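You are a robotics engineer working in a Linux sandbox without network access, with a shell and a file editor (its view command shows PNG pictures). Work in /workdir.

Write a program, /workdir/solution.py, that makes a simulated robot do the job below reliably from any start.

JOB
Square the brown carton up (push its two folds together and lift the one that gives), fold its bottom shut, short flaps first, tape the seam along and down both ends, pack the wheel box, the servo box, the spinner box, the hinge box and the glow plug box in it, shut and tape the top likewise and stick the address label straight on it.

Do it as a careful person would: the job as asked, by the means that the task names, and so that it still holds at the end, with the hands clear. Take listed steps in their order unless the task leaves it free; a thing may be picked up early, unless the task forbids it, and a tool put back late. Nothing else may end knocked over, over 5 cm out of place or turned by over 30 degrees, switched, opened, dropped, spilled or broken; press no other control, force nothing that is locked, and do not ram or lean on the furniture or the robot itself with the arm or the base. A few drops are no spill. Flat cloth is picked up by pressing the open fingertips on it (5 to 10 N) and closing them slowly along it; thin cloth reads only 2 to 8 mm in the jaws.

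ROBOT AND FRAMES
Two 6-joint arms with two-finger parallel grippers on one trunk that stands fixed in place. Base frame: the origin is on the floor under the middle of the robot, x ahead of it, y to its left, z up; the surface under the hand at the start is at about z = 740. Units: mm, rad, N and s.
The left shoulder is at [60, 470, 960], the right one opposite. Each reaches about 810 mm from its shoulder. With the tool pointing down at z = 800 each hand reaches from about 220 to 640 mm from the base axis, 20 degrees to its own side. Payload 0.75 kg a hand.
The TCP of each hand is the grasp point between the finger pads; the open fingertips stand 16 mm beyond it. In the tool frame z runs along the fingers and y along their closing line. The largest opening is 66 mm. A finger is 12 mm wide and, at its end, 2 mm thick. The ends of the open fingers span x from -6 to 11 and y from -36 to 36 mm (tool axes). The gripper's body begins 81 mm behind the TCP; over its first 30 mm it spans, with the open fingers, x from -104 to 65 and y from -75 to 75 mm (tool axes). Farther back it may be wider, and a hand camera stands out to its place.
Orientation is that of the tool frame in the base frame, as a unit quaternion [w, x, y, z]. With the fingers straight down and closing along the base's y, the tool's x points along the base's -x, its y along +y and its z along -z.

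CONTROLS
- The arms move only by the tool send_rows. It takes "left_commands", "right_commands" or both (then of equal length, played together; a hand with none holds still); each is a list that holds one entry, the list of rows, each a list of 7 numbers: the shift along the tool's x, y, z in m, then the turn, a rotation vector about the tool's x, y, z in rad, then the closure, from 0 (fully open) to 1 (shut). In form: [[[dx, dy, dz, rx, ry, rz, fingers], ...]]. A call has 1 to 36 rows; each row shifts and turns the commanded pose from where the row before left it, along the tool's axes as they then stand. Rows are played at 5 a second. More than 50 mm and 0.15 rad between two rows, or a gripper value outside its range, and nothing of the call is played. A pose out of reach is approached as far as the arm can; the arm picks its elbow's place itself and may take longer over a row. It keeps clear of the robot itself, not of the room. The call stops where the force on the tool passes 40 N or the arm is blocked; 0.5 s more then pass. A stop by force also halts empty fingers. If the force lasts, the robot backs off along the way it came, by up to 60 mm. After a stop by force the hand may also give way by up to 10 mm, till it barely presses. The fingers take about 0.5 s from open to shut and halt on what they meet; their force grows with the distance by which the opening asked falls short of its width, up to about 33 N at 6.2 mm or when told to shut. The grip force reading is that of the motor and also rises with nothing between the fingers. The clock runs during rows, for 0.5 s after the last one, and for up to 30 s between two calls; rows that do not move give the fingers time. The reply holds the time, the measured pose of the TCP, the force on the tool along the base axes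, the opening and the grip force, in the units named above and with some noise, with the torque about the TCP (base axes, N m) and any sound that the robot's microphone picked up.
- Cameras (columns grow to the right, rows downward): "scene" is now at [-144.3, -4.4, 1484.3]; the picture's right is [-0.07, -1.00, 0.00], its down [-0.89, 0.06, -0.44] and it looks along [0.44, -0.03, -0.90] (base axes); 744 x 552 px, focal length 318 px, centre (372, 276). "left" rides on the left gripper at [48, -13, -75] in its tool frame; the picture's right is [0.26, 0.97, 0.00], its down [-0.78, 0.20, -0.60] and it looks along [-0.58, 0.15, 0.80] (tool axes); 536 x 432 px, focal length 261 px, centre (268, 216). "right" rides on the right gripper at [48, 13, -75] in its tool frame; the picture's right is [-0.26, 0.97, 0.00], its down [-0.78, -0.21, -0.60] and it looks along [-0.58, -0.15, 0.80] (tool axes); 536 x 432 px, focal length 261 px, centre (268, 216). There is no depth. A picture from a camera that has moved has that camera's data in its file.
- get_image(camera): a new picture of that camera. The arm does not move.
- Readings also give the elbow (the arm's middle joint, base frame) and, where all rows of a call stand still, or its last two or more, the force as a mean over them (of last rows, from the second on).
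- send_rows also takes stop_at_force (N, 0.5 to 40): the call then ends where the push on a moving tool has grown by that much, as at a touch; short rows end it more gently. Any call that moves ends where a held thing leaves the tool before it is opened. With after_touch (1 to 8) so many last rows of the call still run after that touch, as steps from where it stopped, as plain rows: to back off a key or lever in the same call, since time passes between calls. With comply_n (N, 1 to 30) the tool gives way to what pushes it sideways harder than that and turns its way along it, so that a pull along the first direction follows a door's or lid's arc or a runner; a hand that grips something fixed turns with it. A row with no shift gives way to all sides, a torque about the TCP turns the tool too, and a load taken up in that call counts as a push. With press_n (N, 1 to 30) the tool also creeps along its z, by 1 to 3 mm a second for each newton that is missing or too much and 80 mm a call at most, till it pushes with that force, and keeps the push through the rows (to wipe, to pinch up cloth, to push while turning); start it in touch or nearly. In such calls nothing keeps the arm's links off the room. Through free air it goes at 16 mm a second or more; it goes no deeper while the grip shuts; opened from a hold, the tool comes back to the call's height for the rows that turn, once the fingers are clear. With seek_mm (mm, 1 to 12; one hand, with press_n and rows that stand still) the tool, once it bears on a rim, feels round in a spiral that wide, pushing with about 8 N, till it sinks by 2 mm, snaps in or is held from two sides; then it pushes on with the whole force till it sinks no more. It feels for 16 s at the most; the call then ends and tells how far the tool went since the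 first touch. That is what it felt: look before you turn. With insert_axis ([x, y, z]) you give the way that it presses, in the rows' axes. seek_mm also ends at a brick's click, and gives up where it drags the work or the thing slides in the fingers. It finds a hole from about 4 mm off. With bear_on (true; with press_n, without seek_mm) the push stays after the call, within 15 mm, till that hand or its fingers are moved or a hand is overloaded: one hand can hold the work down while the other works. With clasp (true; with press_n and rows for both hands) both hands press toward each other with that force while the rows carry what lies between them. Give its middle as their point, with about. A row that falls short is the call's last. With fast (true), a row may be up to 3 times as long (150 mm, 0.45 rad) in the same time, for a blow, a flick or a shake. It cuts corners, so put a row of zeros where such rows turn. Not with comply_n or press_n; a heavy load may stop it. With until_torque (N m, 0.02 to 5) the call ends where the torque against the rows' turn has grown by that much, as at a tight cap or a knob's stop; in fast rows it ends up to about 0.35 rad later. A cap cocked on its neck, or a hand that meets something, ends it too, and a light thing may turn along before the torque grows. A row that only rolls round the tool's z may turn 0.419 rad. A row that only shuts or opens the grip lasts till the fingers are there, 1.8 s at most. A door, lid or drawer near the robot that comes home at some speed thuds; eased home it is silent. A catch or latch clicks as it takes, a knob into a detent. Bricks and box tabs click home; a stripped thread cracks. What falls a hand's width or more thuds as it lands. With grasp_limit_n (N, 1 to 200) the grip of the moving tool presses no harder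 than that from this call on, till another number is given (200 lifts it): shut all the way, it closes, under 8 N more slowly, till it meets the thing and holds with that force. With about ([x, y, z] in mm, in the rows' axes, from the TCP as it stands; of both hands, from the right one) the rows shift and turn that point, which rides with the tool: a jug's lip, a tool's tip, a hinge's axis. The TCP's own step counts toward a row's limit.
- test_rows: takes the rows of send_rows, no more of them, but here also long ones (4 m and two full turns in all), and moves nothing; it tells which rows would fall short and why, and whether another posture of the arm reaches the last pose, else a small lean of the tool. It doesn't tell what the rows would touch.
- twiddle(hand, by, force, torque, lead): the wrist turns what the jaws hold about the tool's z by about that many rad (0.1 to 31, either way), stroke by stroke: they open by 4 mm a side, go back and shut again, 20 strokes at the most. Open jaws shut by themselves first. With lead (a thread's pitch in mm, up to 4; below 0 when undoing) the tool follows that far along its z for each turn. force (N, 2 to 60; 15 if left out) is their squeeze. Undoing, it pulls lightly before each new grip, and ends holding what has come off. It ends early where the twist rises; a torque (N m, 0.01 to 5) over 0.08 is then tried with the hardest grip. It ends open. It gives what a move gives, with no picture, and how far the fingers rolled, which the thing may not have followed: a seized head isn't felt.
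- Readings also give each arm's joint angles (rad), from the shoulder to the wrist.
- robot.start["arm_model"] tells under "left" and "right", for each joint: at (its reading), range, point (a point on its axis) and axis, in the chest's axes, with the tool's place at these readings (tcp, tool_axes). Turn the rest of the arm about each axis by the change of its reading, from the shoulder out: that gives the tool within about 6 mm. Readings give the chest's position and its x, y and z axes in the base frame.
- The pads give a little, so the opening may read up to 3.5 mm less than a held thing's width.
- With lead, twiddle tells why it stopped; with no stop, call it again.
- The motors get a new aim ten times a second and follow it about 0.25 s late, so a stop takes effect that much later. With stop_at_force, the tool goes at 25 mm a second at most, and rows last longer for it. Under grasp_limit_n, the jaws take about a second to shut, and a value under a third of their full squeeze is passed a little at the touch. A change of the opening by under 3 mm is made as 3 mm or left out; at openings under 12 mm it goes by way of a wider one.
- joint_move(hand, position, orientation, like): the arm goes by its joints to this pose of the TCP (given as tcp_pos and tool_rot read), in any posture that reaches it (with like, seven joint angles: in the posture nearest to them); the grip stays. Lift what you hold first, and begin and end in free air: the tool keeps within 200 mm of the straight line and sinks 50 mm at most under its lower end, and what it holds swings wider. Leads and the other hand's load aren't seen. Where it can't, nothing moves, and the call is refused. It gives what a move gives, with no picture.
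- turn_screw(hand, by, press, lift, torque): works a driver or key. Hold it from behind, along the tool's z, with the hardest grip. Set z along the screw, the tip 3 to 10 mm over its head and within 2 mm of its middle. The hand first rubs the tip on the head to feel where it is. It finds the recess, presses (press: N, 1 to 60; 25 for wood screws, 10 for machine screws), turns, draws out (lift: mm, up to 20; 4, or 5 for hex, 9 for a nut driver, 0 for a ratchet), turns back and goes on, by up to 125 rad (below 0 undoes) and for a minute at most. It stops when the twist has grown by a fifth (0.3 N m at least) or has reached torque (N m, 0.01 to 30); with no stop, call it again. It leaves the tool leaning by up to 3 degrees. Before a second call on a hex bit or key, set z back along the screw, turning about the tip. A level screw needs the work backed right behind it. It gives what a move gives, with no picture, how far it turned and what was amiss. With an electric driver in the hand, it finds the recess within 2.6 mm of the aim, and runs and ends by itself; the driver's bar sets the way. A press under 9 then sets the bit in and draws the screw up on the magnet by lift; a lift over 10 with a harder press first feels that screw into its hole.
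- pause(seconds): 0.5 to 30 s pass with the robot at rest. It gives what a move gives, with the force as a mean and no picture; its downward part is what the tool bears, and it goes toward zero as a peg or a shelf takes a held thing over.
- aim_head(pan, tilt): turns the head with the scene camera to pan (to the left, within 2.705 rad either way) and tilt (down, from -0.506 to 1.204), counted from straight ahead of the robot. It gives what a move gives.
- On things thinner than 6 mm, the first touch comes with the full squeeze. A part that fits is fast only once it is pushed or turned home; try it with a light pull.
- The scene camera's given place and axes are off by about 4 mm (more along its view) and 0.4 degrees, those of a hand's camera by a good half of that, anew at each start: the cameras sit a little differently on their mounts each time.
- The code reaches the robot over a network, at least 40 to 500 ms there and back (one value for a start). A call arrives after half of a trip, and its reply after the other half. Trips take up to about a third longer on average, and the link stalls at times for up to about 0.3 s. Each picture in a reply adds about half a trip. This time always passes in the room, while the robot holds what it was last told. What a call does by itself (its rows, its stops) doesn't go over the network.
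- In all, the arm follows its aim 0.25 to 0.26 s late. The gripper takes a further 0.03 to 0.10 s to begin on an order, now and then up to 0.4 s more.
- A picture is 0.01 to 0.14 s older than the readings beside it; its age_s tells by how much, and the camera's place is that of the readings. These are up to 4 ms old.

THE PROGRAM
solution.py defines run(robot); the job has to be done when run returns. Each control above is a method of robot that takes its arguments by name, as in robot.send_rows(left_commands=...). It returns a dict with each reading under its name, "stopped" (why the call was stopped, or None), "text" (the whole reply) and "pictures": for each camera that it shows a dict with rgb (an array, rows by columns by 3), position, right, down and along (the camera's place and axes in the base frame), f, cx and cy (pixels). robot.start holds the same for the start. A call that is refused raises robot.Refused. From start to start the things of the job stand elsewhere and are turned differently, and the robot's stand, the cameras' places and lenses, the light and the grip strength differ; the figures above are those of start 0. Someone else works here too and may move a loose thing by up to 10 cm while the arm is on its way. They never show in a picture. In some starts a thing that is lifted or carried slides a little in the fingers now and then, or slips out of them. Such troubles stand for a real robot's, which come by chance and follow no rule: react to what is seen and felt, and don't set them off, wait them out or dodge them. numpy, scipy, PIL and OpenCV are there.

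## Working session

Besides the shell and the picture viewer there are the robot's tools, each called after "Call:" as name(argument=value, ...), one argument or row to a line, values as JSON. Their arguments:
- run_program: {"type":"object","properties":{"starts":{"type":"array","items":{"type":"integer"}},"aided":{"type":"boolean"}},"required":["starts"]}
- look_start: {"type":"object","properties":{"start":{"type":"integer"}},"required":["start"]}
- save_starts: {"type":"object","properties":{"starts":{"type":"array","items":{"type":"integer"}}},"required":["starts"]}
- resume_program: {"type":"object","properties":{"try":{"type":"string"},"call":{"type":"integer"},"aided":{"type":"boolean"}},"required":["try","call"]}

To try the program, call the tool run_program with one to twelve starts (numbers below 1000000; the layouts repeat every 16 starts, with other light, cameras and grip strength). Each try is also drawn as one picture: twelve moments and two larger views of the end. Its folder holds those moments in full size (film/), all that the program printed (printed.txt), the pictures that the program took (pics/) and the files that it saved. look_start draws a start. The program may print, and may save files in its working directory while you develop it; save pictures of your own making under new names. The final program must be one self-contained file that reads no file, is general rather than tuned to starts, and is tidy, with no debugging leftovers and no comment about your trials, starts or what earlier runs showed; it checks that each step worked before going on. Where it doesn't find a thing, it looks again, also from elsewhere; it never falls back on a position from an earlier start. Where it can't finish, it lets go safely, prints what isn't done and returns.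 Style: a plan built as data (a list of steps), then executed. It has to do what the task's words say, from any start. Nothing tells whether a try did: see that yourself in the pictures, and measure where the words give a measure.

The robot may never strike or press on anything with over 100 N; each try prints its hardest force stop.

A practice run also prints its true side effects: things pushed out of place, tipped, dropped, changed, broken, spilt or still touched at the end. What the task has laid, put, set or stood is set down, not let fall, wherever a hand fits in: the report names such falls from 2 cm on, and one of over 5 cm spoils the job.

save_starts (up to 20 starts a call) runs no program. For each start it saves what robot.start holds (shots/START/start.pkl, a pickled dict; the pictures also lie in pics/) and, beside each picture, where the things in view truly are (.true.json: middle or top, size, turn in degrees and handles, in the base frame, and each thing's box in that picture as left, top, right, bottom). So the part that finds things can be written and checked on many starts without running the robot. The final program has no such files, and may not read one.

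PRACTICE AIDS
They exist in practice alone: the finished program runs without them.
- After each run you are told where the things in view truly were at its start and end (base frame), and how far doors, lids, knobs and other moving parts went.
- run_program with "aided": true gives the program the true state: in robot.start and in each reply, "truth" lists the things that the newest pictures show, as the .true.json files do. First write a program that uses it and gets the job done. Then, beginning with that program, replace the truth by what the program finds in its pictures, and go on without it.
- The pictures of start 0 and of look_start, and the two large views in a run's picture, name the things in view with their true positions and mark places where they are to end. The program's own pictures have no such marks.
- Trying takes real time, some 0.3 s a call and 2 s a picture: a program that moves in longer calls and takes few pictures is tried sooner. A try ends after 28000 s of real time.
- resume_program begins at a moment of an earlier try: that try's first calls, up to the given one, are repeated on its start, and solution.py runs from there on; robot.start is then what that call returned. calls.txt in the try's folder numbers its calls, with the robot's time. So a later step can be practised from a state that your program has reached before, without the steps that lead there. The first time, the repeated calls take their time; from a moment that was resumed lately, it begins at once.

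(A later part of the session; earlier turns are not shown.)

```bash
cd /workdir; cat src/10_core.py
```

```text
from collections import namedtuple
from copy import copy
from itertools import product

import cv2
import numpy as np
from scipy.optimize import least_squares
from scipy.spatial import cKDTree
from scipy.spatial.transform import Rotation

# Lengths are in mm, angles in rad unless a name or call says degrees. A pose is a 4x4 matrix.

PI = np.pi
X, Y, Z = np.eye(3)
rad, deg = np.radians, np.degrees
norm = np.linalg.norm

BENCH = 740.0


class Trouble(Exception):
    """A step cannot be carried out or has not worked."""


class Mishap(Trouble):
    """The same, with the hands among the things, so that they have to go back the way they came."""


# ---------------------------------------------------------------- geometry

def vec(*values):
    return np.array(values, float)


def unit(v):
    return np.asarray(v, float) / norm(v)


def wrap(angle, period=2 * PI):
    return (angle + period / 2) % period - period / 2


def rot(turn):
    return cv2.Rodrigues(np.asarray(turn, float))[0]


def rot_x(a):
    c, s = np.cos(a), np.sin(a)
    return np.array([[1, 0, 0], [0, c, -s], [0, s, c]])


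def rot_y(a):
    c, s = np.cos(a), np.sin(a)
    return np.array([[c, 0, s], [0, 1, 0], [-s, 0, c]])


def rot_z(a):
    c, s = np.cos(a), np.sin(a)
    return np.array([[c, -s, 0], [s, c, 0], [0, 0, 1]])


def turn_of(matrix):
    return Rotation.from_matrix(matrix[:3, :3]).as_rotvec()


def pose(place=(0, 0, 0), axes=np.eye(3)):
    result = np.eye(4)
    result[:3, :3], result[:3, 3] = axes, place
    return result


def inverse(p):
    return pose(-p[:3, :3].T @ p[:3, 3], p[:3, :3].T)


def apply(p, points):
    return np.asarray(points, float) @ p[:3, :3].T + p[:3, 3]


def shifted(p, by):
    return pose(p[:3, 3] + by, p[:3, :3])


def turned(p, turn, about):
    return pose(about, rot(turn)) @ pose(-np.asarray(about, float)) @ p


def blend(a, b, share):
    return pose(a[:3, 3] + share * (b[:3, 3] - a[:3, 3]), a[:3, :3] @ rot(share * turn_of(inverse(a) @ b)))


def gap(a, b):
    """Distance and angle between two poses."""
    return norm(a[:3, 3] - b[:3, 3]), norm(turn_of(inverse(a) @ b))


def between(keys, parts=4):
    """Rows of numbers in even steps from each key row to the next."""
    keys = np.array(keys, float)
    return [keys[0]] + [a + (b - a) * (k + 1) / parts for a, b in zip(keys, keys[1:]) for k in range(parts)]


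def heading(angle):
    return vec(np.cos(angle), np.sin(angle), 0)


def yaw_of(v):
    return np.arctan2(v[1], v[0])


def tool_axes(along, x=None, y=None):
    """Tool axes with the fingers along a direction, and its x or its y as near as can be to a given one."""
    z = unit(along)
    x = unit(np.cross(y, z)) if x is None else unit(x - z * (x @ z))
    return np.column_stack([x, np.cross(z, x), z])


def tool_at(point, axes, tip=(0, 0, 0)):
    """The tool pose that puts a point of the tool (given in its own frame) at a point in the room."""
    return pose(point - axes @ np.asarray(tip, float), axes)


def spins(angles, axis):
    """Rotation matrices about one base axis, for an array of angles."""
    i, j = (axis + 1) % 3, (axis + 2) % 3
    m = np.zeros(angles.shape + (3, 3))
    m[..., axis, axis], m[..., i, i], m[..., j, j] = 1, np.cos(angles), np.cos(angles)
    m[..., j, i], m[..., i, j] = np.sin(angles), -np.sin(angles)
    return m


def box_distance(frame, half, points):
    """Signed distance of points from a box."""
    beyond = np.abs(apply(inverse(frame), points)) - half
    return norm(np.maximum(beyond, 0), axis=-1) + np.minimum(beyond.max(-1), 0)


def block(low, high, frame=np.eye(4)):
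    """A box as its frame and half sizes, from two opposite corners in some frame."""
    return frame @ pose((vec(*high) + low) / 2), (vec(*high) - low) / 2


# ---------------------------------------------------------------- one arm

STAND = block((-420, -900, 0), (178, 900, 833))
UPPER_ARM, FOREARM, HAND = vec(59.55, 0, 300), 300.0, 199.75
JOINT_LOW = vec(-3.054, -1.815, 0.035, -3.054, -1.832, -3.054)
JOINT_HIGH = vec(3.054, 1.221, 3.106, 3.054, 2.199, 3.054)
JOINT_STIFFNESS = vec(220, 400, 400, 150, 150, 80)  # N m a radian
FULL_OPENING = 66.0


def hand_balls(width):
    """Balls (x, y, z, radius in the tool frame) that cover a hand."""
    fingers = [(2, side * (width / 2 + out), z, radius) for side in (1, -1)
               for out, z, radius in ((1, 11, 9), (5, -8, 14), (10, -33, 20), (14, -61, 27))]
    rail = [(x, y, -96, 25) for x in (-12, 17) for y in (-57, -19, 19, 57)]
    cameras = [(-82, 0, -112, 40), (-45, 0, -120, 26), (48, 0, -85, 28)]
    return np.array(fingers + rail + cameras + [(0, 0, z, 42) for z in (-135, -170, -200)], float)


class Arm:
    """Kinematics, calibration and friction model of one arm. Joint vectors are as the motors read them."""

    def __init__(self, side, start):
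        self.side = side
        self.sign = 1 if side == 'right' else -1
        self.shoulder = vec(*start['arm_model'][side]['point'][1]) + vec(*start['chest position']).round()
        self.errors = np.zeros(18)  # joint zeros (6), base shift and turn (6), camera shift and turn (6)
        self.take(start)
        self.restart()
        self.closure = 0.0
        self.hold(None)

    def take(self, reply):
        w, x, y, z = reply[self.side + '_tool_rot']
        self.read_pose = pose(reply[self.side + '_tcp_pos'], Rotation.from_quat([x, y, z, w]).as_matrix())
        self.joints = np.delete(reply[self.side + '_joint angles'], 2)
        self.width = reply[self.side + '_width']

    def hold(self, name, grasp=np.eye(4), balls=(), way_back=()):
        """Notes what the hand carries: the tool's pose and covering balls (x, y, z, radius) in the thing's frame,
        and the poses by which it is put back, the last of them after the fingers have opened."""
        self.held, self.grasp, self.load, self.way_back = name, grasp, np.reshape(balls, (-1, 4)), list(way_back)
        self.girth = self.width

    def restart(self):
        """The commanded pose has become the measured one."""
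        self.commanded = self.read_pose.copy()
        self.aim = self.joints.copy()
        self.lean = np.zeros(6)
        self.trim = np.zeros(6)

    def chain(self, q):
        """Elbow, wrist and tool pose of the ideal arm."""
        s = self.sign
        upper = rot_z(s * q[0]) @ rot_y(q[1])
        fore = upper @ rot_y(q[2])
        elbow = self.shoulder + upper @ UPPER_ARM
        wrist = elbow + FOREARM * fore[:, 2]
        axes = fore @ rot_z(s * q[3]) @ rot_y(q[4]) @ rot_z(s * q[5])
        return elbow, wrist, pose(wrist + HAND * axes[:, 2], axes)

    def ideal(self, q):
        return self.chain(q)[2]

    def balls(self, q, width=None):
        """Centres and radii of balls that cover the arm and its load, for an array of joint vectors."""
        q, s = q + self.errors[:6], self.sign
        upper = spins(s * q[..., 0], 2) @ spins(q[..., 1], 1)
        fore = upper @ spins(q[..., 2], 1)
        axes = fore @ spins(s * q[..., 3], 2) @ spins(q[..., 4], 1) @ spins(s * q[..., 5], 2)
        above = self.shoulder + vec(0.5, 0.75, 1)[:, None] * (upper @ UPPER_ARM)[..., None, :]
        links = above[..., -1:, :] + np.linspace(60, FOREARM, 5)[:, None] * fore[..., None, :, 2]
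        load = np.c_[apply(inverse(self.grasp), self.load[:, :3]), self.load[:, 3]]
        hand = np.vstack([hand_balls(self.width if width is None else width), load])
        held = links[..., -1:, :] + (hand[:, :3] + HAND * Z) @ np.swapaxes(axes, -1, -2)
        centres = apply(self.base_error(self.errors), np.concatenate([above, links, held], -2))
        return centres, np.r_[[48] * 3, [40] * 5, hand[:, 3]]

    def give(self, q, direction):
        """By how many mm the tool yields to each newton along a direction."""
        levers = [(self.ideal(q + step) - self.ideal(q))[:3, 3] @ direction for step in 0.001 * np.eye(6)]
        return 1000 * (np.square(levers) / JOINT_STIFFNESS).sum()

    def base_error(self, errors):
        return shifted(turned(np.eye(4), errors[9:12], self.shoulder), errors[6:9])

    def true(self, q, errors=None):
        errors = self.errors if errors is None else errors
        return self.base_error(errors) @ self.ideal(q + errors[:6])

    @property
    def at(self):
        """Where the tool truly is."""
        return self.true(self.joints) @ inverse(self.ideal(self.joints)) @ self.read_pose

    @property
    def goal(self):
        """Where the tool is meant to be."""
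        return self.true(self.aim)

    def postures(self, target):
        """The joint vectors (wrist bent one way or the other) that put the tool at a true pose."""
        p, s = inverse(self.base_error(self.errors)) @ target, self.sign
        w = p[:3, 3] - HAND * p[:3, 2] - self.shoulder
        upper = norm(UPPER_ARM)
        cosine = (w @ w - upper ** 2 - FOREARM ** 2) / (2 * upper * FOREARM)
        if abs(cosine) > 0.995:
            return []
        bend, kink = np.arccos(cosine), np.arctan2(UPPER_ARM[0], UPPER_ARM[2])
        slope = np.arctan2(np.hypot(w[0], w[1]), w[2])
        lift = slope - np.arctan2(FOREARM * np.sin(bend), upper + FOREARM * np.cos(bend)) - kink
        m = (rot_z(yaw_of(w)) @ rot_y(lift + bend + kink)).T @ p[:3, :3]
        return [vec(s * yaw_of(w), lift, bend + kink, s * np.arctan2(k * m[1, 2], k * m[0, 2]),
                    k * np.arccos(np.clip(m[2, 2], -1, 1)), s * np.arctan2(k * m[2, 1], -k * m[2, 0]))
                - self.errors[:6] for k in (1, -1)]

    @staticmethod
    def slack(q):
        return min((q - JOINT_LOW).min(), (JOINT_HIGH - q).min())

    def follow(self, poses, q=None):
        """The joints along a run of true poses, or None where the arm cannot follow it."""
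        q, track = self.aim if q is None else q, []
        for p in poses:
            options = [q + wrap(option - q) for option in self.postures(p)]
            if not options:
                return None
            q = min(options, key=lambda option: np.abs(option - q).sum())
            if self.slack(q) < 0.02:
                return None
            track.append(q)
        return track

    def ways(self, poses):
        """The joint tracks by which the arm can follow a run of true poses, each with how awkward it is."""
        if not poses or not all(self.postures(p) for p in poses):
            return []
        dense = poses[:1] + [blend(a, b, k / 3) for a, b in zip(poses, poses[1:]) for k in (1, 2, 3)]
        tracks = filter(None, (self.follow(dense, wrap(q)) for q in self.postures(poses[0])))
        return [(self.awkwardness(np.array(track)), np.array(track)) for track in tracks]

    def awkwardness(self, track):
        travel = np.abs(np.diff(track, axis=0, prepend=[self.aim])).sum()
        cramped, straight = 0.25 - self.slack(track), 0.35 - np.abs(track[:, 4]).min()
        stretched = 0.55 - track[:, 2].min()
        return 0.3 * travel + 30 * max(0, cramped) + 30 * max(0, straight) + 15 * max(0, stretched)

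    def command_for(self, q):
        """Aims at these joints; returns the joints to command, given that each trails by its friction."""
        self.lean = np.clip(self.lean + (q - self.aim) / 0.0015, -1, 1)
        self.aim = q
        reach = norm((self.chain(q)[1] - self.shoulder)[:2])
        rising = vec(-3, 2, 0, -3, -2, -4)
        falling = vec(2, 18 + 0.048 * reach, 15, 4, 4.5, 2)
        lag = (rising + falling + self.lean * (rising - falling)) / 2000
        return np.clip(q - lag - self.trim, JOINT_LOW + 0.004, JOINT_HIGH - 0.004)


# ---------------------------------------------------------------- both arms and the head

ROW_TIME, ROWS_PER_CALL = 0.2, 36
MARGIN = 25.0


def closure_for(width):
    return float(np.clip(1 - width / FULL_OPENING, 0, 1))


def choices(**values):
    """All combinations of some named values, each with a handicap that grows the later its values are listed."""
    combinations = product(*(enumerate(listed) for listed in values.values()))
    table = [(sum(rank for rank, _ in combination), dict(zip(values, (value for _, value in combination))))
             for combination in combinations]
    return sorted(table, key=lambda entry: entry[0])


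# Something that one hand does, or two in step. make(cell, arm, **option) gives a hand's run of poses; two hands take
# the same of the shared options. On their way the hands keep clear of all that they are not meant to touch.
Motion = namedtuple('Motion', 'make sides width touched shared options')
# One way for an arm to make a motion: the option taken, its run of poses, its joint track and what it costs.
Way = namedtuple('Way', 'option run track cost')
BOTH = 'left right'


def motion(sides, width, touched=('carton',), shared=choices(), **options):
    return lambda make: Motion(make, sides.split(), width, touched, shared, choices(**options))


def legs(ways, first, last=None):
    """Part of each arm's run."""
    return {arm: way.run[first:last] for arm, way in ways.items()}


class Body:
    """Moves the arms to true poses."""

    def __init__(self, robot):
        self.robot = robot
        self.left, self.right = Arm('left', robot.start), Arm('right', robot.start)
        self.arms = (self.left, self.right)
        self.heard = ''
        self.trail = []  # each arm's joints and closure, row by row, since the hands were last in free air

    def surroundings(self):
        return {'bench': block((-500, -1500, 0), (1300, 1500, BENCH - 20)), 'own stand': STAND,
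                'own head': block((-320, -150, 1380), (-60, 150, 1600))}

    def obstacles(self, *touched):
        """Everything known that the hands have to keep clear of, as boxes by name."""
        return {name: box for name, box in self.surroundings().items() if name not in touched}

    def other(self, arm):
        return self.left if arm is self.right else self.right

    def call(self, control, **arguments):
        try:
            reply = getattr(self.robot, control)(**arguments)
        except self.robot.Refused as refusal:
            raise Trouble(f'{control} was refused: {refusal}')
        if 'left_tcp_pos' in reply:
            for arm in self.arms:
                arm.take(reply)
        self.heard += ''.join(line for line in reply['text'].splitlines() if line.startswith('heard'))
        return reply

    def wait(self, seconds):
        self.call('pause', seconds=seconds)

    def go_by_joints(self, arm, q):
        target = arm.ideal(q)
        x, y, z, w = Rotation.from_matrix(target[:3, :3]).as_quat().tolist()
        reply = self.call('joint_move', hand=arm.side, position=target[:3, 3].tolist(), orientation=[w, x, y, z],
                          like=np.insert(q, 2, 0).tolist())
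        arm.restart()
        self.trail = []
        if reply['stopped']:
            raise Trouble(f"the {arm.side} arm was stopped: {reply['stopped']}")
        arm.commanded = target

    def anchor(self, arm):
        """Makes the commanded pose known again, with the hand in free air."""
        self.go_by_joints(arm, arm.joints - vec(0, 0.015, 0.005, 0, 0, 0))

    def play(self, tracks, widths=None):
        """Plays joint tracks, one entry a row."""
        count = max(len(track) for track in tracks.values())
        tracks = {arm: list(track) + [track[-1]] * (count - len(track)) for arm, track in tracks.items()}
        poses, closures, strides, before = {}, {}, [], {arm: (arm.aim, arm.closure) for arm in self.arms}
        for arm, track in tracks.items():
            strides.append(np.abs(np.diff(track, axis=0, prepend=[arm.aim])).max(1))
            poses[arm] = [arm.commanded] + [arm.ideal(arm.command_for(q)) for q in track]
            width = (widths or {}).get(arm)
            closures[arm] = ([arm.closure] * count if width is None else
                             [closure_for(w) for w in np.broadcast_to(width, count)])
        trail = [before] + [{**before, **{arm: (tracks[arm][i], closures[arm][i]) for arm in tracks}} for i in range(count)]
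        rows = {arm: [] for arm in tracks}
        for i in range(count):
            steps = [gap(p[i], p[i + 1]) for p in poses.values()]
            parts = int(max(*(max(d / 49, a / 0.147) for d, a in steps), np.max(strides, 0)[i] / 0.28)) + 1
            for arm, p in poses.items():
                for k in range(parts):
                    step = inverse(blend(p[i], p[i + 1], k / parts)) @ blend(p[i], p[i + 1], (k + 1) / parts)
                    rows[arm].append([*(step[:3, 3] / 1000).tolist(), *turn_of(step).tolist(), closures[arm][i]])
        for first in range(0, len(rows[arm]), ROWS_PER_CALL):
            commands = {arm.side + '_commands': [rows[arm][first:first + ROWS_PER_CALL]] for arm in tracks}
            reply = self.call('send_rows', **commands)
            for arm in tracks:
                arm.closure = commands[arm.side + '_commands'][0][-1][6]
            stop = reply['stopped'] or next((key for key in reply if 'out of reach' in key), None)
            if stop:
                for arm in tracks:
                    arm.restart()
                self.trail += trail[:1 + np.argmin([sum(norm(row[arm][0] - arm.joints) for arm in tracks) for row in trail])]
                raise Mishap(f'a move was cut short: {stop}')
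        self.trail += trail
        for arm in tracks:
            arm.commanded = poses[arm][-1]

    def retrace(self):
        """Undoes what the hands, fingers and all, have done since they were last in free air."""
        trail, self.trail = self.trail[::-1], []
        if trail:
            self.play({arm: [row[arm][0] for row in trail] for arm in self.arms},
                      {arm: [FULL_OPENING * (1 - row[arm][1]) for row in trail] for arm in self.arms})
        for arm in self.arms:
            if arm.closure < 1:
                arm.hold(None)
            self.anchor(arm)

    def move(self, routes, speed=150, widths=None, dwell=0):
        """Follows routes of true poses in straight lines, the arms keeping step.
        The speed, and a hand's width, is one number or one for each pose of the route."""
        routes = {arm: [arm.goal] + (route if isinstance(route, list) else [route]) for arm, route in routes.items()}
        poses, done = {arm: [] for arm in routes}, []
        count = max(len(route) for route in routes.values()) - 1
        for i, pace in enumerate(np.broadcast_to(speed, count)):
            ends = {arm: (route[min(i, len(route) - 1)], route[min(i + 1, len(route) - 1)])
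                    for arm, route in routes.items()}
            time = max(max(d / pace, a / 0.65) for d, a in (gap(*leg) for leg in ends.values()))
            shares = np.linspace(0, 1, max(1, int(np.ceil(time / ROW_TIME - 0.05))) + 1)[1:]
            done += list(i + shares)
            for arm, leg in ends.items():
                poses[arm] += [blend(*leg, share) for share in shares]
        tracks = {arm: arm.follow(poses[arm]) for arm in routes}
        for arm, track in tracks.items():
            if track is None:
                raise Mishap(f'the {arm.side} arm cannot reach {routes[arm][-1][:3, 3].round()}')
        widths = {arm: np.interp(done + done[-1:] * dwell, 1 + np.arange(np.size(w)), np.ravel(w))
                  for arm, w in (widths or {}).items()}
        self.play({arm: track + [track[-1]] * dwell for arm, track in tracks.items()}, widths)

    def grip(self, widths, rows=4):
        self.play({arm: [arm.aim] * rows for arm in widths}, widths)

    def settle(self, *arms, within=1.2, tries=2):
        """Works off what is left between where the hands are and where they are meant to be."""
        for _ in range(tries):
            off = [arm for arm in arms if gap(arm.at, arm.goal)[0] > within]
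            if not off:
                return
            for arm in off:
                miss = arm.joints - arm.aim
                moved = np.abs(miss) > 0.0012
                same_way = moved & (np.sign(-miss) == np.sign(arm.lean))
                arm.trim = np.clip(arm.trim + np.where(same_way, miss, 0), -0.06, 0.06)
                arm.lean = np.where(moved, np.sign(-miss), arm.lean)
            self.play({arm: [arm.aim] * 2 for arm in off})

    def gaps(self, arm, track, width, obstacles, others):
        """How near an arm's track comes to each obstacle, and to the other arm on its track."""
        centres, radii = arm.balls(track, width)
        gaps = {name: (box_distance(*box, centres) - radii).min() for name, box in obstacles.items()}
        if len(others):
            far_centres, far_radii = self.other(arm).balls(np.array(others), width)
            spans = norm(centres[::3, :, None] - far_centres[::3, None], axis=-1) - radii[:, None] - far_radii
            gaps['other arm'] = spans.min()
        return gaps

    def best_way(self, arm, make, options, width, obstacles, others=()):
        """Of the runs that the options give, the one that suits the arm best and leaves it most room."""
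        best = None
        for handicap, option in options:
            if best and handicap + 1 > best.cost:
                break
            run = make(self, arm, **option)
            for awkwardness, track in arm.ways(run):
                gaps = vec(*self.gaps(arm, track, width, obstacles, others).values())
                cost = handicap + awkwardness + 0.4 * np.maximum(0, 12 - gaps).sum()
                if gaps.min() > -12 and (best is None or cost < best.cost):
                    best = Way(option, run, track, cost)
        return best

    def weigh(self, action, **details):
        """The least cost at which a motion can be made, and each arm's way in it."""
        arms, obstacles = [getattr(self, side) for side in action.sides], self.obstacles(*action.touched)
        least, best = np.inf, None
        for handicap, common in action.shared:
            if handicap + 2 > least:
                break
            ways, others = {}, [self.other(arms[0]).aim] if len(arms) == 1 and 'other arm' not in action.touched else ()
            for arm in arms:
                options = [(rank, {**option, **common, **details}) for rank, option in action.options]
                way = self.best_way(arm, action.make, options, action.width, obstacles, others)
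                if not way:
                    break
                ways[arm], others = way, way.track
            cost = handicap + sum(way.cost for way in ways.values())
            if len(ways) == len(arms) and cost < least:
                least, best = cost, ways
        return least, best

    def choose(self, action, **details):
        ways = self.weigh(action, **details)[1]
        if not ways:
            raise Trouble(f'no way is found for the {action.make.__name__.replace("_", " ")}')
        return ways

    def supposing(self, **changes):
        """A copy to plan with, in which some things are otherwise."""
        supposed = copy(self)
        vars(supposed).update(changes)
        return supposed

    def visit(self, targets, widths=None):
        """Swings each hand that can get there to the best of some poses. Returns the arms that went."""
        ways = {arm: self.best_way(arm, lambda *_, target: [target], choices(target=poses), None, self.obstacles())
                for arm, poses in targets.items()}
        ways = {arm: way for arm, way in ways.items() if way}
        if ways:
            self.trail = []
            self.swing(ways, widths)
        return list(ways)

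    def pinch(self, name, widths, tolerance):
        """Shuts hands on a thing, of which each is to find a known width between its fingers."""
        self.grip(dict.fromkeys(widths, 0))
        if any(abs(arm.width - width) > tolerance for arm, width in widths.items()):
            raise Mishap(f'the fingers have missed the {name}')

    def make_sure_of(self, arm):
        """Checks, in free air, that a hand still has what it took."""
        name = arm.held
        if arm.width < arm.girth - 6:
            arm.hold(None)
            raise Trouble(f'the {name} has slipped out of the fingers')

    def put_back(self, arm):
        """Sets down what a hand holds where it was taken from."""
        route, ways = arm.way_back, arm.ways(arm.way_back)
        if not ways:
            raise Trouble(f'no way is found to put the {arm.held} back')
        cost, track = min(ways, key=lambda way: way[0])
        self.trail = []
        self.swing({arm: Way(None, route, track, cost)})
        self.move({arm: route[1:-1]}, speed=np.linspace(160, 90, len(route) - 2), dwell=1)
        self.grip({arm: arm.girth + 18})
        arm.hold(None)
        self.move({arm: route[-1]})

    def detour(self, arm, end, others):
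        """A short, smooth curve of joint vectors to the end that keeps clear of everything known."""
        boxes = [*self.obstacles().values(), block((-500, -1500, 0), (1300, 1500, BENCH + 55))]
        far_centres, far_radii = self.other(arm).balls(np.array(others))
        far = cKDTree(far_centres.reshape(-1, 3))

        def clearance(q):
            centres, radii = arm.balls(q)
            spans, which = far.query(centres, distance_upper_bound=150)
            gaps = [spans - np.take(far_radii, which, mode='wrap')] + [box_distance(*box, centres) for box in boxes]
            return (np.min(gaps, axis=0) - radii).min(-1)

        s = np.linspace(0, 1, 33)[:, None]
        straight = arm.aim + s * (end - arm.aim)
        bumps = np.hstack([3 * s * (1 - s) ** 2, 3 * s ** 2 * (1 - s)])
        first, last = clearance(straight[[0, -1]])
        wanted = np.minimum(MARGIN, np.minimum(first + 150 * s, last + 150 * (1 - s))).ravel()

        def judge(bends):
            curves = straight + bumps @ bends
            short = np.maximum(0, wanted - clearance(curves))
            beyond = np.maximum(0, np.maximum(JOINT_LOW + 0.02 - curves, curves - JOINT_HIGH + 0.02))
            length = norm(np.diff(curves, axis=1) * (2, 2, 1.5, 1, 1, 1), axis=2).sum(1)
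            return length + 0.04 * short.sum(1) + 0.1 * short.max(1) + 50 * beyond.sum((1, 2)), short.max(1)

        dice = np.random.default_rng(0)
        best = np.zeros((2, 6))
        for spread in (0.3, 0.7, 1.2):
            if judge(best[None])[1][0] < 6:
                return straight + bumps @ best
            middle, scatter = np.tile(vec(0, -0.3, -0.1, 0, 0, 0), (2, 1)), np.full((2, 6), spread)
            for _ in range(8):
                bends = np.concatenate([[best], middle + scatter * dice.normal(size=(31, 2, 6))])
                elite = bends[np.argsort(judge(bends)[0])[:6]]
                best, middle, scatter = elite[0], elite.mean(0), 0.5 * scatter + 0.5 * elite.std(0)
        if judge(best[None])[1][0] > MARGIN - 6:
            raise Trouble(f'the {arm.side} arm finds no free way to {arm.true(end)[:3, 3].round()}')
        return straight + bumps @ best

    def swing(self, ways, widths=None, speed=240, turning=0.7):
        """Goes through free air to where each arm's way begins."""
        tracks = {}
        for arm, way in ways.items():
            other = self.other(arm)
            others = tracks.get(other, [other.aim, ways[other].track[0] if other in ways else other.aim])
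            curve = self.detour(arm, way.track[0], others)
            poses = [arm.ideal(q) for q in curve]
            steps = np.array([gap(a, b) for a, b in zip(poses, poses[1:])]) / (speed, turning)
            times = np.maximum(steps.max(1), np.abs(np.diff(curve, axis=0)).max(1) / (1.7 * turning))
            clock = np.r_[0, np.cumsum(times + 1e-6)]
            ticks = np.linspace(0, clock[-1], int(np.ceil(clock[-1] / ROW_TIME)) + 1)
            tracks[arm] = np.column_stack([np.interp(ticks, clock, joint) for joint in curve.T])
        for arm, track in tracks.items():
            straight = np.flatnonzero(np.abs(track[:, 4]) < 0.25)
            if len(straight) and track[:, 4].min() < 0 < track[:, 4].max():
                # Rows cannot lead a wrist through its straight position, so the robot's joint move does that stretch.
                self.play({arm: track[:straight[0] + 1]}, widths)
                self.go_by_joints(arm, track[straight[-1]])
                tracks[arm] = track[straight[-1]:]
        self.play({arm: track[min(1, len(track) - 1):] for arm, track in tracks.items()}, widths)
        for arm in ways:
            if np.abs(arm.joints - arm.aim).max() > 0.3:
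                self.go_by_joints(arm, arm.aim)
```

```bash
cd /workdir; cat src/40_cell.py src/90_plan.py
```

```text
# ---------------------------------------------------------------- the robot with what it knows of the bench

HEAD_PAN, HEAD_TILT = -0.1, 0.9
FRONT_EDGE, LEFT_EDGE, LEAFLET_FOOT = -170, 595, 145  # in the mat's frame

# From where (x, y, z) a hand's camera looks at which point (x, y) of the mat, y toward the arm's own side, and
# the camera's roll in degrees. They differ so that every joint's zero shows.
OUTLOOKS = [(-110, 150, 290, 30, 50, -160), (-180, 330, 310, -90, 200, -140), (-40, 340, 230, -90, 90, -70),
            (-170, 190, 240, -10, 80, -50), (-130, 190, 280, -40, 190, 50), (-110, 120, 300, -50, 30, 80),
            (-170, 350, 270, 10, 200, 70), (-30, 380, 280, 10, 30, 120)]


class Cell(Body):
    """Looks for the things of the job and remembers where they are."""

    def __init__(self, robot):
        super().__init__(robot)
        self.mounts = {arm: View(robot.start['pictures'][arm.side], arm).mount for arm in self.arms}
        self.head_errors = np.zeros(6)
        self.greys = {}
        self.doubtful = self.mat = self.carton = self.gun = self.label = self.label_on_top = None
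        self.boxes = {}  # those on the bench: frame and size as they lie
        self.tape_begun = False
        self.attempt = 0  # how often the present step has failed

    @property
    def taping_place(self):
        """Where the right arm can run the gun over the carton, clear of the leaflet and of the bench's front edge."""
        return vec(np.clip(380, self.mat[0, 3] - 85, self.mat[0, 3] - 20), -90, rad(135))

    @property
    def packing_place(self):
        """Where the left arm can reach all over the carton's floor."""
        x, shoulder = np.clip(355, self.mat[0, 3] - 85, self.mat[0, 3] - 20), self.left.shoulder
        return vec(x, shoulder[1] - np.sqrt(540 ** 2 - (x - shoulder[0]) ** 2), rad(67))

    def leaflet(self, thickness):
        return block((0, -210, 0), (thickness, 210, 320), self.mat @ pose((LEAFLET_FOOT, 20, 0), rot_y(0.42)))

    def surroundings(self):
        known = super().surroundings()
        if self.mat is not None:
            known['leaflet'] = self.leaflet(80)
            known['wall'] = block((275, -1500, 0), (600, 1500, 1500), self.mat)
            known['side table'] = block((-400, -1400, 0), (300, -660, 110), self.mat)
        if self.carton:
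            known['carton'] = self.carton.bounds
        if self.gun is not None and self.right.held != 'tape gun':
            known['gun handle'] = block((-58, -12, -GUN_HEIGHT), (80, 12, 18), self.gun)
            known['gun head'] = block((76, -46, -GUN_HEIGHT), (250, 82, 27), self.gun)
        if self.label is not None:
            known['feeder'] = block(FEEDER[0, 0], FEEDER[0, -1], self.label)
            known['label'] = block(-LABEL_HALF - Z, LABEL_HALF + Z, self.label)
        for name, (frame, lie) in self.boxes.items():
            if name != self.left.held:
                known[name] = block(lie * (-0.5, -0.5, 0), lie * (0.5, 0.5, 1), frame)
        return known

    def look(self, arm=None):
        """A view from an arm's camera, or from the head."""
        camera, self.trail = arm.side if arm else 'scene', []
        picture = self.call('get_image', camera=camera)['pictures'][camera]
        centres, radii = zip(*(each.balls(each.joints) for each in self.arms))
        view = View(picture, arm, (np.vstack(centres), np.concatenate(radii)))
        if self.mat is not None:
            view.screens = (STAND, self.leaflet(20))
        if not arm:
            view.pose = view.placed(self.head_errors)
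            view.doubtful = view.doubtful if self.doubtful is None else self.doubtful
        return view.balance(self.greys[camera]) if camera in self.greys else view

    def camera_at(self, arm, eye, target, roll):
        """The tool pose from which the hand's camera looks at a target."""
        return pose(eye, tool_axes(target - eye, y=heading(roll))) @ inverse(self.mounts[arm])

    def park(self, *arms):
        """Takes empty hands up and to the sides, out of the head's view of the bench."""
        spots = {arm: [pose((330, -arm.sign * 420, 1080), tool_axes(-Z, x=x)) for x in (-X, arm.sign * Y, X)]
                 for arm in arms or self.arms if not arm.held and gap(arm.goal, pose((330, -arm.sign * 420, 1080)))[0] > 5}
        self.visit(spots)

    def hands_are_clear(self):
        return all(not arm.held and min(self.gaps(arm, arm.joints[None], None, self.obstacles(), ()).values()) > 30
                   for arm in self.arms)

    def find(self, name, finder, arm, near):
        """What a finder makes of the head's view; failing that, with the hands out of the way; failing that, of an
        arm's views from several sides of a point."""
        def views():
            yield self.look()
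            self.park()
            yield self.look()
            toward = yaw_of(arm.shoulder - near)
            for turn in (0, 0.8, -0.8):
                eye = near + 130 * heading(toward + turn) + 300 * Z
                if not arm.held and self.visit({arm: [self.camera_at(arm, eye, near, toward + turn + roll)
                                                      for roll in (PI, 2, -2, 0)]}, {arm: FULL_OPENING}):
                    yield self.look(arm)

        for view in views():
            found = finder(view)
            if found is not None:
                return found
        raise Trouble(f'the {name} is not to be seen')

    def see_carton(self, *others):
        """Finds the carton, which is about as it is taken to be, or in one of some other states."""
        self.carton = self.find('carton', lambda view: find_carton(view, (self.carton, *others)),
                                self.right, self.carton.base[:3, 3])
        return self.carton

    def carton_stays(self):
        """Whether the carton is still where it was last seen; if not, it is found again."""
        seen = self.carton.fitted(self.look())
        distance, angle = gap(seen.frame, self.carton.frame)
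        if seen.support > 0.55 and distance < 7 and angle < 0.07:
            return True
        self.park()
        self.see_carton()
        return False

    def box_in(self, view, name, region):
        if self.carton:
            view.doubtful = np.maximum(view.doubtful, view.covered_by(self.carton.shape, 3))
        return find_box(view, name, region, self.mat)

    def see_box(self, name, view=None):
        region = self.mat @ pose((60, 200, 0)), (260, 420)
        self.boxes[name] = (view and self.box_in(view, name, region)) or self.find(
            name, lambda seen: self.box_in(seen, name, region), self.left, apply(self.mat, (0, 380, 0)))

    def see_gun(self):
        region = self.mat @ pose((90, -440, 0)), (200, 170)
        self.gun = self.find('tape gun', lambda view: find_gun(view, region), self.right, region[0][:3, 3])

    def see_label(self):
        region = self.mat @ pose((120, -320, 0)), (170, 100)
        self.label = self.find('label', lambda view: find_label(view, region), self.right, region[0][:3, 3])

    def approach(self, action, stays=None, **details):
        """Swings to the start of the best ways and looks whether the thing to be handled (the carton, unless another
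        look is given) stays where it was. Plans anew if not. Returns the ways, with their runs brought up to date."""
        for _ in range(3):
            ways, self.trail = self.choose(action, **details), []
            self.swing(ways, {arm: action.width for arm in ways if not arm.held})
            if (stays or self.carton_stays)():
                return {arm: way._replace(run=action.make(self, arm, **way.option)) for arm, way in ways.items()}
        raise Trouble(f'the {action.touched[0]} keeps turning up elsewhere')


def survey(cell):
    """Finds the mat and the flat carton, and calibrates the cameras and arms by them."""
    for arm in cell.arms:
        cell.anchor(arm)
    cell.call('aim_head', pan=HEAD_PAN, tilt=HEAD_TILT)
    cell.park()
    scene = cell.look()
    cell.greys['scene'] = bench_grey([scene])
    cell.mat = find_mat(scene.balance(cell.greys['scene']))
    cell.carton = Carton('lying', plan_of(cell.mat), FLAT)
    if cell.carton.sought(scene).support < 0.5:
        raise Trouble('the flat carton is not to be seen')
    cell.carton = cell.carton.sought(scene)
    views = []
    for x, y, z, to_x, to_y, roll in OUTLOOKS:
        spots = {arm: [cell.camera_at(arm, apply(cell.mat, (x, -arm.sign * y, z)),
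                                      apply(cell.mat, (to_x, -arm.sign * to_y, 0)), -arm.sign * rad(roll))]
                 for arm in cell.arms}
        views += [cell.look(arm) for arm in cell.visit(spots)]
    for arm in cell.arms:
        cell.greys[arm.side] = bench_grey([view for view in views if view.arm is arm])
    views = [scene] + [view.balance(cell.greys[view.arm.side]) for view in views]
    cell.mat, errors, agreeing = calibrate(views, cell.mat, cell.carton.plan)
    if agreeing['scene'] < 80 or min(agreeing[arm.side] for arm in cell.arms) < 400:
        raise Trouble('the cameras do not agree on the mat')
    cell.head_errors = errors['scene']
    for arm in cell.arms:
        arm.errors = errors[arm.side]
    cell.park()


def find_things(cell):
    """Finds the things of the job, and notes what else looks like card to the head."""
    scene = cell.look()
    cell.see_carton()
    for name in BOXES:
        cell.see_box(name, scene)
    cell.see_gun()
    cell.see_label()
    drawings = (cardlike(scene) > 0.3) & (scene.covered_by(cell.carton.shape, 4) == 0)
    drawings &= scene.covered_by(apply(cell.leaflet(20)[0], SIGNS * cell.leaflet(20)[1])[None]) > 0
    cell.doubtful = np.float32(cv2.dilate(np.uint8(drawings), np.ones((7, 7), np.uint8)))
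# ---------------------------------------------------------------- the plan

Step = namedtuple('Step', 'name act check details', defaults=[()])
TRIES = 3


def closing(end, deepest, hold):
    return [Step(f'fold the short {end} flaps', fold_short_flaps, short_flaps_are_in, (deepest, hold)),
            Step(f'fold the long {end} flaps', fold_long_flaps, long_flaps_are_in),
            Step(f'take the tape gun for the {end}', take_gun, holds_gun),
            Step(f'tape the {end}', tape_seam, is_taped),
            Step(f'put the tape gun back after the {end}', return_gun, gun_is_back)]


PLAN = [Step('survey the bench', survey, lambda cell: cell.head_errors.any()),
        Step('find the things', find_things, lambda cell: cell.doubtful is not None),
        Step('make room for the carton', make_room, has_room),
        Step('square the carton up', square_up, is_squared),
        Step('stand it bottom up', stand_up, is_stood_up),
        *closing('bottom', 172, 6),
        Step('turn the carton over', turn_over, is_upright),
        Step('spread its long flaps', spread_long_flaps, long_flaps_are_out),
        *(Step(f'pack the {name}', pack, is_packed, (name,)) for name in SLOTS),
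        Step('bring the carton back for taping', bring_to_taping, is_at_taping),
        *closing('top', 155, 20),
        Step('take the label', take_label, holds_label),
        Step('stick it on', stick_label, label_is_on),
        Step('take the hands clear', Cell.park, Cell.hands_are_clear)]


def carry_out(cell, step):
    """Does a step and checks it, a few times if need be. Returns what was amiss in the end, or None."""
    for cell.attempt in range(TRIES):
        amiss = 'it has not worked'
        try:
            try:
                step.act(cell, *step.details)
            except Trouble as trouble:
                amiss = str(trouble)
                if isinstance(trouble, Mishap):
                    cell.retrace()
            if step.check(cell, *step.details):
                return None
        except Trouble as trouble:
            amiss = str(trouble)
    return amiss


def let_go(cell):
    """Puts back what the hands hold and takes them clear, as far as that can be done."""
    for arm in cell.arms:
        try:
            if arm.held:
                cell.put_back(arm)
            cell.park(arm)
        except Trouble as trouble:
            print(f'The {arm.side} hand could not be taken clear: {trouble}.')


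def run(robot):
    cell = Cell(robot)
    for number, step in enumerate(PLAN):
        amiss = carry_out(cell, step)
        if amiss:
            let_go(cell)
            print(f'Could not {step.name}: {amiss}.')
            print('Not done:', '; '.join(step.name for step in PLAN[number:]))
            return
```

```bash
cd /workdir; cat src/50_carton.py
```

```text
# ---------------------------------------------------------------- squaring the carton up

TIP = vec(2.5, 0, 17)  # the middle of the shut fingertips in the tool frame

# The angle at the left fold, how far the tips press in (inf: by the whole push), the share of the sideways shift, speed.
OPENING = [(2, -8, 0, 40), (2, -8, 0, 40), (2, np.inf, 0, 25), (2, np.inf, 0, 25), (17, np.inf, 0, 40),
           (17, np.inf, 0, 40), (25, 9, 0, 80), (35, 5, 0.15, 80), (45, 3, 0.35, 80), (60, 2, 0.7, 80), (75, 2, 1, 80), (90, 2, 1, 80)]
# Card springs back, so it is then bent on past square by raising the left fold about the bottom right one.
OVERBENDING = [0, 10, 20, 30, 40, 46]


def opening_keys(carton):
    start = deg(carton.corner)
    return OPENING if start < 8 else [(start, -8, 0, 40), (start, 6, 0, 30)] + [k for k in OPENING if k[0] > start + 5]


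@motion(BOTH, 0, shared=choices(offset=(0, -18, 18, -34, 34)), facing=(1, -1), skew=(0, -15, 15))
def push_on_the_folds(cell, arm, offset, skew, facing, level=0, deepest=12):
    """The shut hands feel for the bench beside the folds, push the folds together, raise the right one and bend the
    carton on. The level corrects a hand's height; deepest is how far the tips press in."""
    carton = cell.carton
    frame = carton.base @ pose((0, (WIDTH * np.cos(carton.corner) - LENGTH) / 2, 0))
    shift = np.clip(apply(frame, LENGTH / 2 * Y)[1] - max(-85, cell.mat[1, 3] - 70), -50, 110)

    def tip(left, right):
        y, z, tilt = left if arm is cell.left else right
        along = rot_z(rad(skew)) @ vec(0, arm.sign * np.sin(rad(tilt)), -np.cos(rad(tilt)))
        return frame @ tool_at(vec(offset, y, z + level), tool_axes(along, x=facing * heading(rad(skew))),
                               TIP + 2 * arm.sign * facing * Y)

    def opened(angle, press, share):
        press = min(press, deepest)
        fold = vec(-share * shift - WIDTH * np.cos(rad(angle)), CARD + WIDTH * np.sin(rad(angle)))
        push = press * unit(vec(LENGTH - share * shift, CARD) - fold) + (0, 2 * (angle < 20))
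        return tip((LENGTH - share * shift - press, np.interp(angle, (17, 30, 45), (1.5, 5, 9)),
                    np.interp(angle, (60, 90), (31, 43))), (*(fold + push), np.interp(angle, (45, 90), (40, 55))))

    def bent(angle, out=0, up=0):
        return tip((LENGTH * np.cos(rad(angle)) + 1.5 + out - shift, LENGTH * np.sin(rad(angle)) + 17.5 + up,
                    np.interp(angle, (0, 20), (45, 60))), (-1.5 - out - shift, WIDTH + 4.5 + 0.6 * up, 60))

    side, rise = -WIDTH * np.cos(carton.corner) - 12, WIDTH * np.sin(carton.corner)
    heights = ((60, 60), (-4, -4), (7, 16)) if carton.corner < rad(8) else [(z, z + rise) for z in (60, 7, 7)]
    run = [tip((LENGTH + 12, left, 31), (side, right, 40)) for left, right in heights]
    run += [opened(*key[:3]) for key in opening_keys(carton)]
    run += [bent(angle) for angle in OVERBENDING + OVERBENDING[-2:0:-1]]
    return run + [bent(2, 3, -4), bent(0, 20, 6), bent(0, 50, 46)]


def square_up(cell):
    ways, runs = cell.approach(push_on_the_folds), {}
    cell.move(legs(ways, 1, 2), speed=60, dwell=2)
    deepest = (19 + 3 * cell.attempt) * np.mean([arm.give(arm.aim, cell.carton.base[:3, 1]) for arm in ways])
    log('   deepest', deepest)
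    for arm, way in ways.items():
        touch = apply(arm.at, TIP + 2 * arm.sign * way.option['facing'] * Y)[2] - BENCH - 2.2
        level = np.clip(touch, -6, 8) if cell.carton.corner < rad(8) else 0
        runs[arm] = push_on_the_folds.make(cell, arm, **way.option, level=level, deepest=deepest)
    speeds = [60] + [key[3] for key in opening_keys(cell.carton)] + [50, 50, 50, 70, 70, 70]
    middle = np.mean([apply(run[-2], TIP) for run in runs.values()], 0)
    middle -= ways[cell.left].option['offset'] * cell.carton.base[:3, 0]
    cell.move({arm: run[2:2 + len(speeds)] for arm, run in runs.items()}, speeds)
    cell.carton = Carton('lying', (*middle[:2], cell.carton.plan[2]), rad(86))
    cell.wait(16)
    cell.move({arm: run[2 + len(speeds):] for arm, run in runs.items()}, speed=85)


def is_squared(cell):
    return cell.see_carton(*(cell.carton.but(corner=corner) for corner in (1.1, 0.7, 0.35, FLAT))).corner > rad(78)


@motion('right', 0, facing=(1, -1), tilt=(0, -12), turn=(0, 90))
def nudge_of_the_flat_carton(cell, _, offset, travel, facing, tilt, turn):
    axes = tool_axes(np.tan(rad(tilt)) * Y - Z, x=facing * heading(rad(turn)))
    edge = -(LENGTH + WIDTH) / 2 - 2 - 7 * bool(turn)
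    return [cell.carton.base @ tool_at(vec(offset, edge + y, z), axes, TIP)
            for y, z in ((-12, 70), (-12, 4), (travel, 4), (travel - 10, 70))]


def nudged(carton, offset, travel):
    """The flat carton after a push on its right edge, some way from the middle."""
    share = travel / (offset ** 2 + 120 ** 2)
    return carton.but(plan=plan_of(carton.base @ pose(120 ** 2 * share * Y, rot_z(offset * share))))


def needed_nudge(cell):
    """The push that gives both hands room at the flat carton's folds, or None if they have it."""
    def cost(nudge):
        supposed = cell.supposing(boxes={}, carton=nudged(cell.carton, **nudge))
        return supposed.weigh(push_on_the_folds)[0] + nudge['travel'] / 15 + 40 * max(0, -supposed.carton.plan[2] - 0.05)

    if cell.carton.corner > FLAT or cost({'offset': 0, 'travel': 0}) < 22:
        return None
    return min((nudge for _, nudge in choices(offset=(-90, -45, 0), travel=(40, 70, 100))), key=cost)


def nudge_carton(cell, nudge):
    ways = cell.approach(nudge_of_the_flat_carton, **nudge)
    cell.move(legs(ways, 1, 2), speed=80)
    cell.settle(cell.right)
    cell.move(legs(ways, 2), speed=[50, 120])
    cell.carton = nudged(cell.carton, **nudge)
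    cell.park()
    cell.see_carton()


# ---------------------------------------------------------------- moving the carton

@motion('right', 44, tilt=(15, 25, 35), lag=(10, 17), swerve=(20, 10, 30), facing=(1, -1))
def lift_by_the_flap(cell, _, tilt, lag, swerve, facing):
    """The hand pinches the upper flap at the lying carton's mouth and tips it up about its far lower edge."""
    carton, place = cell.carton, cell.taping_place
    side = WIDTH / 2 * heading(carton.corner)
    edge, pinch = side + vec(0, CARD, -126), -side + vec(10, -CARD / 2, 110)
    first, last = apply(carton.frame, edge), apply(carton.but(stance='bottom up', plan=place).frame, edge)
    room = cell.mat[0, 3] + LEAFLET_FOOT - first[0]

    def raised(angle, lift):
        share = ramp(angle, np.interp(room, (20, 70), (8, 28)), 85)
        yaw = rot_z(carton.plan[2] + share * (place[2] - PI / 2 - carton.plan[2]))
        held = tool_at(first + share * (last - first) + lift * Z, yaw @ rot_y(rad(angle)) @ LYING, edge)
        hand = yaw @ rot_y(rad(np.clip(angle, tilt, 90 - lag)))
        return pose(apply(held, pinch), hand @ tool_axes(heading(rad(swerve)), y=facing * Z))

    grasp, end = raised(0, 0), raised(90, 0)
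    return ([shifted(grasp, -50 * grasp[:3, 2]), grasp] + [raised(angle, 10) for angle in range(15, 91, 15)]
            + [end, shifted(end, -45 * end[:3, 2])])


def stand_up(cell):
    if cell.carton.stance != 'lying':
        return shift_carton(cell, cell.taping_place)
    arm, ways = cell.right, cell.approach(lift_by_the_flap)
    cell.move(legs(ways, 1, 2), speed=80)
    cell.pinch('flap', {arm: 6}, 5)
    cell.move(legs(ways, 2, -1), speed=[150] * 6 + [50])
    cell.carton = cell.carton.but(stance='bottom up', plan=cell.taping_place, flaps=(0, 0, 0, 0))
    cell.grip({arm: 36})
    cell.move(legs(ways, -1))


def stands_at(cell, place):
    return norm(cell.carton.plan[:2] - place[:2]) < 22 and abs(wrap(cell.carton.plan[2] - place[2])) < rad(9)


def is_stood_up(cell):
    fallen = cell.carton.but(stance='lying', plan=cell.carton.plan - (0, 0, PI / 2))
    return cell.see_carton(*[fallen] * (cell.carton.stance != 'lying')).stance != 'lying' and stands_at(cell, cell.taping_place)


@motion(BOTH, 40, facing=(1, -1), lean=(0, 15, 30, -15))
def carry_by_the_flaps(cell, arm, place, facing, lean):
    """Both hands pinch the upright short flaps and slide the carton to a place."""
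    def pinch(frame, up=0):
        axes = rot_z(cell.carton.corner - PI / 2) @ tool_axes(-Z - np.tan(rad(lean)) * Y, y=facing * X)
        return frame @ pose((-arm.sign * (LENGTH + CARD) / 2, 0, 108 + up), axes)

    first, last = cell.carton.frame, cell.carton.but(plan=place).frame
    return ([pinch(first, 55), pinch(first)] + [pinch(blend(first, last, k / 4), 4) for k in range(5)]
            + [pinch(last), pinch(last, 55)])


def shift_carton(cell, place):
    ways = cell.approach(carry_by_the_flaps, place=place)
    cell.move(legs(ways, 1, 2), speed=100)
    cell.pinch('flaps', dict.fromkeys(cell.arms, 6), 5)
    cell.move(legs(ways, 2, -1), speed=80)
    cell.carton = cell.carton.but(plan=place)
    cell.grip(dict.fromkeys(cell.arms, 30))
    cell.move(legs(ways, -1))


def bring_to_taping(cell):
    shift_carton(cell, cell.taping_place)


def is_at_taping(cell):
    cell.see_carton()
    return stands_at(cell, cell.taping_place)


# The share of the way, the roll, the height of the grip, the hands' tilt, how far they press, the speed.
TURNING = [(0, 0, 152, 33, -45, 0), (0, 0, 108, 33, -8, 100), (0, 0, 108, 33, 10, 30), (0, 0, 108, 33, 10, 30),
           (0.1, 0, 170, 25, 10, 100), (0.2, 20, 200, 20, 10, 100), (0.3, 50, 205, 12, 10, 120),
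           (0.4, 90, 205, 0, 10, 120), (0.5, 130, 205, -12, 10, 120), (0.7, 160, 200, -22, 10, 120),
           (0.9, 180, 160, -28, 10, 120), (1, 180, 108, -33, 10, 100), (1, 180, 80, -33, 10, 40),
           (1, 180, 80, -33, -12, 30)]
DIAGONAL = np.arctan2(WIDTH / 2 + CARD, LENGTH / 2 + CARD)


@motion(BOTH, FULL_OPENING, shared=choices(direction=(1, -1)), steeper=(0, 6, 12))
def roll_over(cell, arm, direction, steeper):
    """Open fingers take two opposite corners between them, and roll the carton over about that diagonal."""
    first, last = cell.carton.plan - (0, 0, DIAGONAL), cell.packing_place + (0, 0, DIAGONAL)
    out, run = -arm.sign * X, []
    for share, roll, height, tilt, press, _ in TURNING:
        frame = on_bench(*(first + share * (last - first))) @ pose(height * Z, rot_x(direction * rad(roll)))
        axes = tool_axes(-Z * np.tan(rad(tilt + steeper * (share == 0))) - out, x=Z)
        run.append(frame @ tool_at((107.4 - press) * out - arm.sign * 12.4 * Y, axes,
                                   TIP + np.interp(tilt, (-10, 10), (-8.5, 8.5)) * X))
    return run + [shifted(run[-1], -70 * run[-1][:3, 2])]


def turn_over(cell):
    if cell.carton.stance == 'upright':
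        return shift_carton(cell, cell.packing_place)
    cell.move(legs(cell.approach(roll_over), 1), speed=[key[5] for key in TURNING[1:]] + [80])
    cell.carton = Carton('upright', cell.packing_place, PI - cell.carton.corner)


def is_upright(cell):
    unturned = Carton('bottom up', cell.taping_place, flaps=[PI / 2] * 4)
    return cell.see_carton(unturned).stance == 'upright' and stands_at(cell, cell.packing_place)


# ---------------------------------------------------------------- the flaps

SHORT, LONG = [1, 3], [0, 2]

# The flap's angle, the tips' distance from its crease, the hand's outward tilt, the tips' distance from its face.
FIRST_FOLD = [(0, 95, 35, 30), (0, 60, 35, 22), (0, 60, 35, 0), (15, 60, 35, 0), (30, 58, 35, 0), (60, 50, 30, 0),
              (90, 40, 25, 0), (115, 34, 20, 0), (135, 30, 18, 0), (90, 40, 25, 0), (45, 75, 25, 45)]
DEEP_FOLD = [(55, 60, 20, 60), (75, 58, 20, 3), (90, 55, 17, 0), (110, 55, 16, 0), (130, 55, 13, 0),
             (145, 55, 8, 0), (160, 55, 3, 0), (172, 55, 0, 0)]


def on_flap(out, angle, radius, off=0):
    """A point off a flap's outer face in the carton's frame, given the side it is on and its fold in degrees."""
    hinge = out * (LENGTH / 2, WIDTH / 2, 0) + (SHORT_HINGE if out[0] else LONG_HINGE) * Z
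    c, s = np.cos(rad(angle)), np.sin(rad(angle))
    return hinge + radius * (c * Z - s * out) + (CARD + off) * (c * out + s * Z)


def leading_edge(tilt, angle, facing):
    """The edge of the fingertips that meets a flap which is folded by an angle, with the hand tilted outward."""
    return TIP + 8.5 * facing * np.interp(tilt + angle, (80, 100), (1, -1)) * X


def with_flaps(carton, which, angle):
    flaps = carton.flaps.copy()
    flaps[which] = rad(angle)
    return carton.but(flaps=flaps)


@motion(BOTH, FULL_OPENING, facing=(1, -1), ease=(0, 6, 12), lean=(0, 10, 20))
def first_fold(cell, arm, facing, ease, lean):
    out = -arm.sign * X
    return [cell.carton.frame @ tool_at(
        on_flap(out, angle, radius, off),
        rot_x(-rad(lean) * ramp(angle, 90, 15)) @ tool_axes(-Z - np.tan(rad(tilt - ease)) * out, x=-facing * out),
        leading_edge(tilt - ease, angle, facing)) for angle, radius, tilt, off in FIRST_FOLD]


@motion(BOTH, 0, side=(1, -1))
def deep_fold(cell, arm, deepest, side):
    out = -arm.sign * X
    return [cell.carton.frame @ tool_at(on_flap(out, min(angle, deepest), radius, off) + 25 * side * Y,
                                        tool_axes(0.4 * side * Y - Z - np.tan(rad(tilt)) * out, x=-side * Y),
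                                        TIP + 8.5 * X) for angle, radius, tilt, off in DEEP_FOLD]


def fold_short_flaps(cell, deepest, hold):
    """Folds the short flaps in, and so far down into the carton that they spring back no higher than level."""
    if cell.carton.flaps[SHORT].min() < rad(40):
        ways = cell.approach(first_fold)
        cell.move(legs(ways, 1, 3), speed=100)
        cell.move(legs(ways, 3), speed=[45] * 6 + [80, 120])
        cell.carton = with_flaps(cell.carton, SHORT, 53)
        cell.see_carton()
    ways = cell.approach(deep_fold, deepest=deepest)
    cell.move(legs(ways, 1), speed=[80] * 5 + [40] * 2)
    cell.wait(hold)
    cell.carton = with_flaps(cell.carton, SHORT, 92)
    cell.move({arm: way.run[-2::-1] for arm, way in ways.items()}, speed=90)


def short_flaps_are_in(cell, *_):
    return cell.see_carton().flaps[SHORT].min() > rad(75)


@motion(BOTH, 0, facing=(1, -1), tilt=(3, 10, 18), lean=(0, -10, -20))
def long_fold(cell, arm, facing, tilt, lean):
    out = arm.sign * Y
    start = min(deg(cell.carton.flaps[0 if arm is cell.right else 2]), 30)
    keys = [(start, 100, 30), (start, 62, 20)]
    keys += [(start + share * (60 - start), 60 - 8 * share, 0) for share in (0, 0.25, 0.5, 0.75, 1)]
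    keys += [(80, 48, 0), (97, 48, 0), (45, 55, 15), (20, 100, 25)]
    tilt, lean = (40 - tilt, lean) if arm is cell.right else (22 - tilt / 2, 45 + lean)
    axes = tool_axes(-Z - np.tan(rad(tilt)) * out - np.tan(rad(lean)) * X, x=-facing * out)
    return [cell.carton.frame @ tool_at(on_flap(out, *key), axes, leading_edge(tilt, key[0], facing)) for key in keys]


def fold_long_flaps(cell):
    ways = cell.approach(long_fold)
    cell.move(legs(ways, 1, -2), speed=[100, 60] + [50] * 4 + [40] * 2, dwell=8)
    cell.carton = with_flaps(cell.carton, LONG, 46)
    cell.move(legs(ways, -2), speed=[80, 120])


def long_flaps_are_in(cell):
    return cell.see_carton().flaps[LONG].min() > rad(30)


@motion(BOTH, 0, lean=(28, 22, 34, 40))
def push_outward(cell, arm, lean):
    out = -arm.sign * Y
    keys = [(0, 115, 22), (0, 58, 22), (0, 58, 4), (20, 58, 3), (40, 58, 2), (60, 58, 0), (80, 58, 0), (95, 58, 0),
            (95, 58, 0), (95, 58, 0), (70, 58, 0), (45, 62, 10), (15, 125, 10)]
    return [cell.carton.frame @ tool_at(
        on_flap(out, -angle, radius, -CARD - off),
        tool_axes(arm.sign * np.tan(rad(lean)) * X - Z - np.interp(angle, (60, 120), (0.16, 0)) * out, x=arm.sign * X),
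        TIP) for angle, radius, off in keys]


def spread_long_flaps(cell):
    """Bends the long flaps outward, to make room for a hand in the carton."""
    cell.move(legs(cell.approach(push_outward), 1), speed=[80] * 6 + [40] * 3 + [100] * 3)
    cell.carton = with_flaps(cell.carton, LONG, -50)


def long_flaps_are_out(cell):
    return cell.see_carton(with_flaps(cell.carton, LONG, -10)).flaps[LONG].max() < rad(-36)
```

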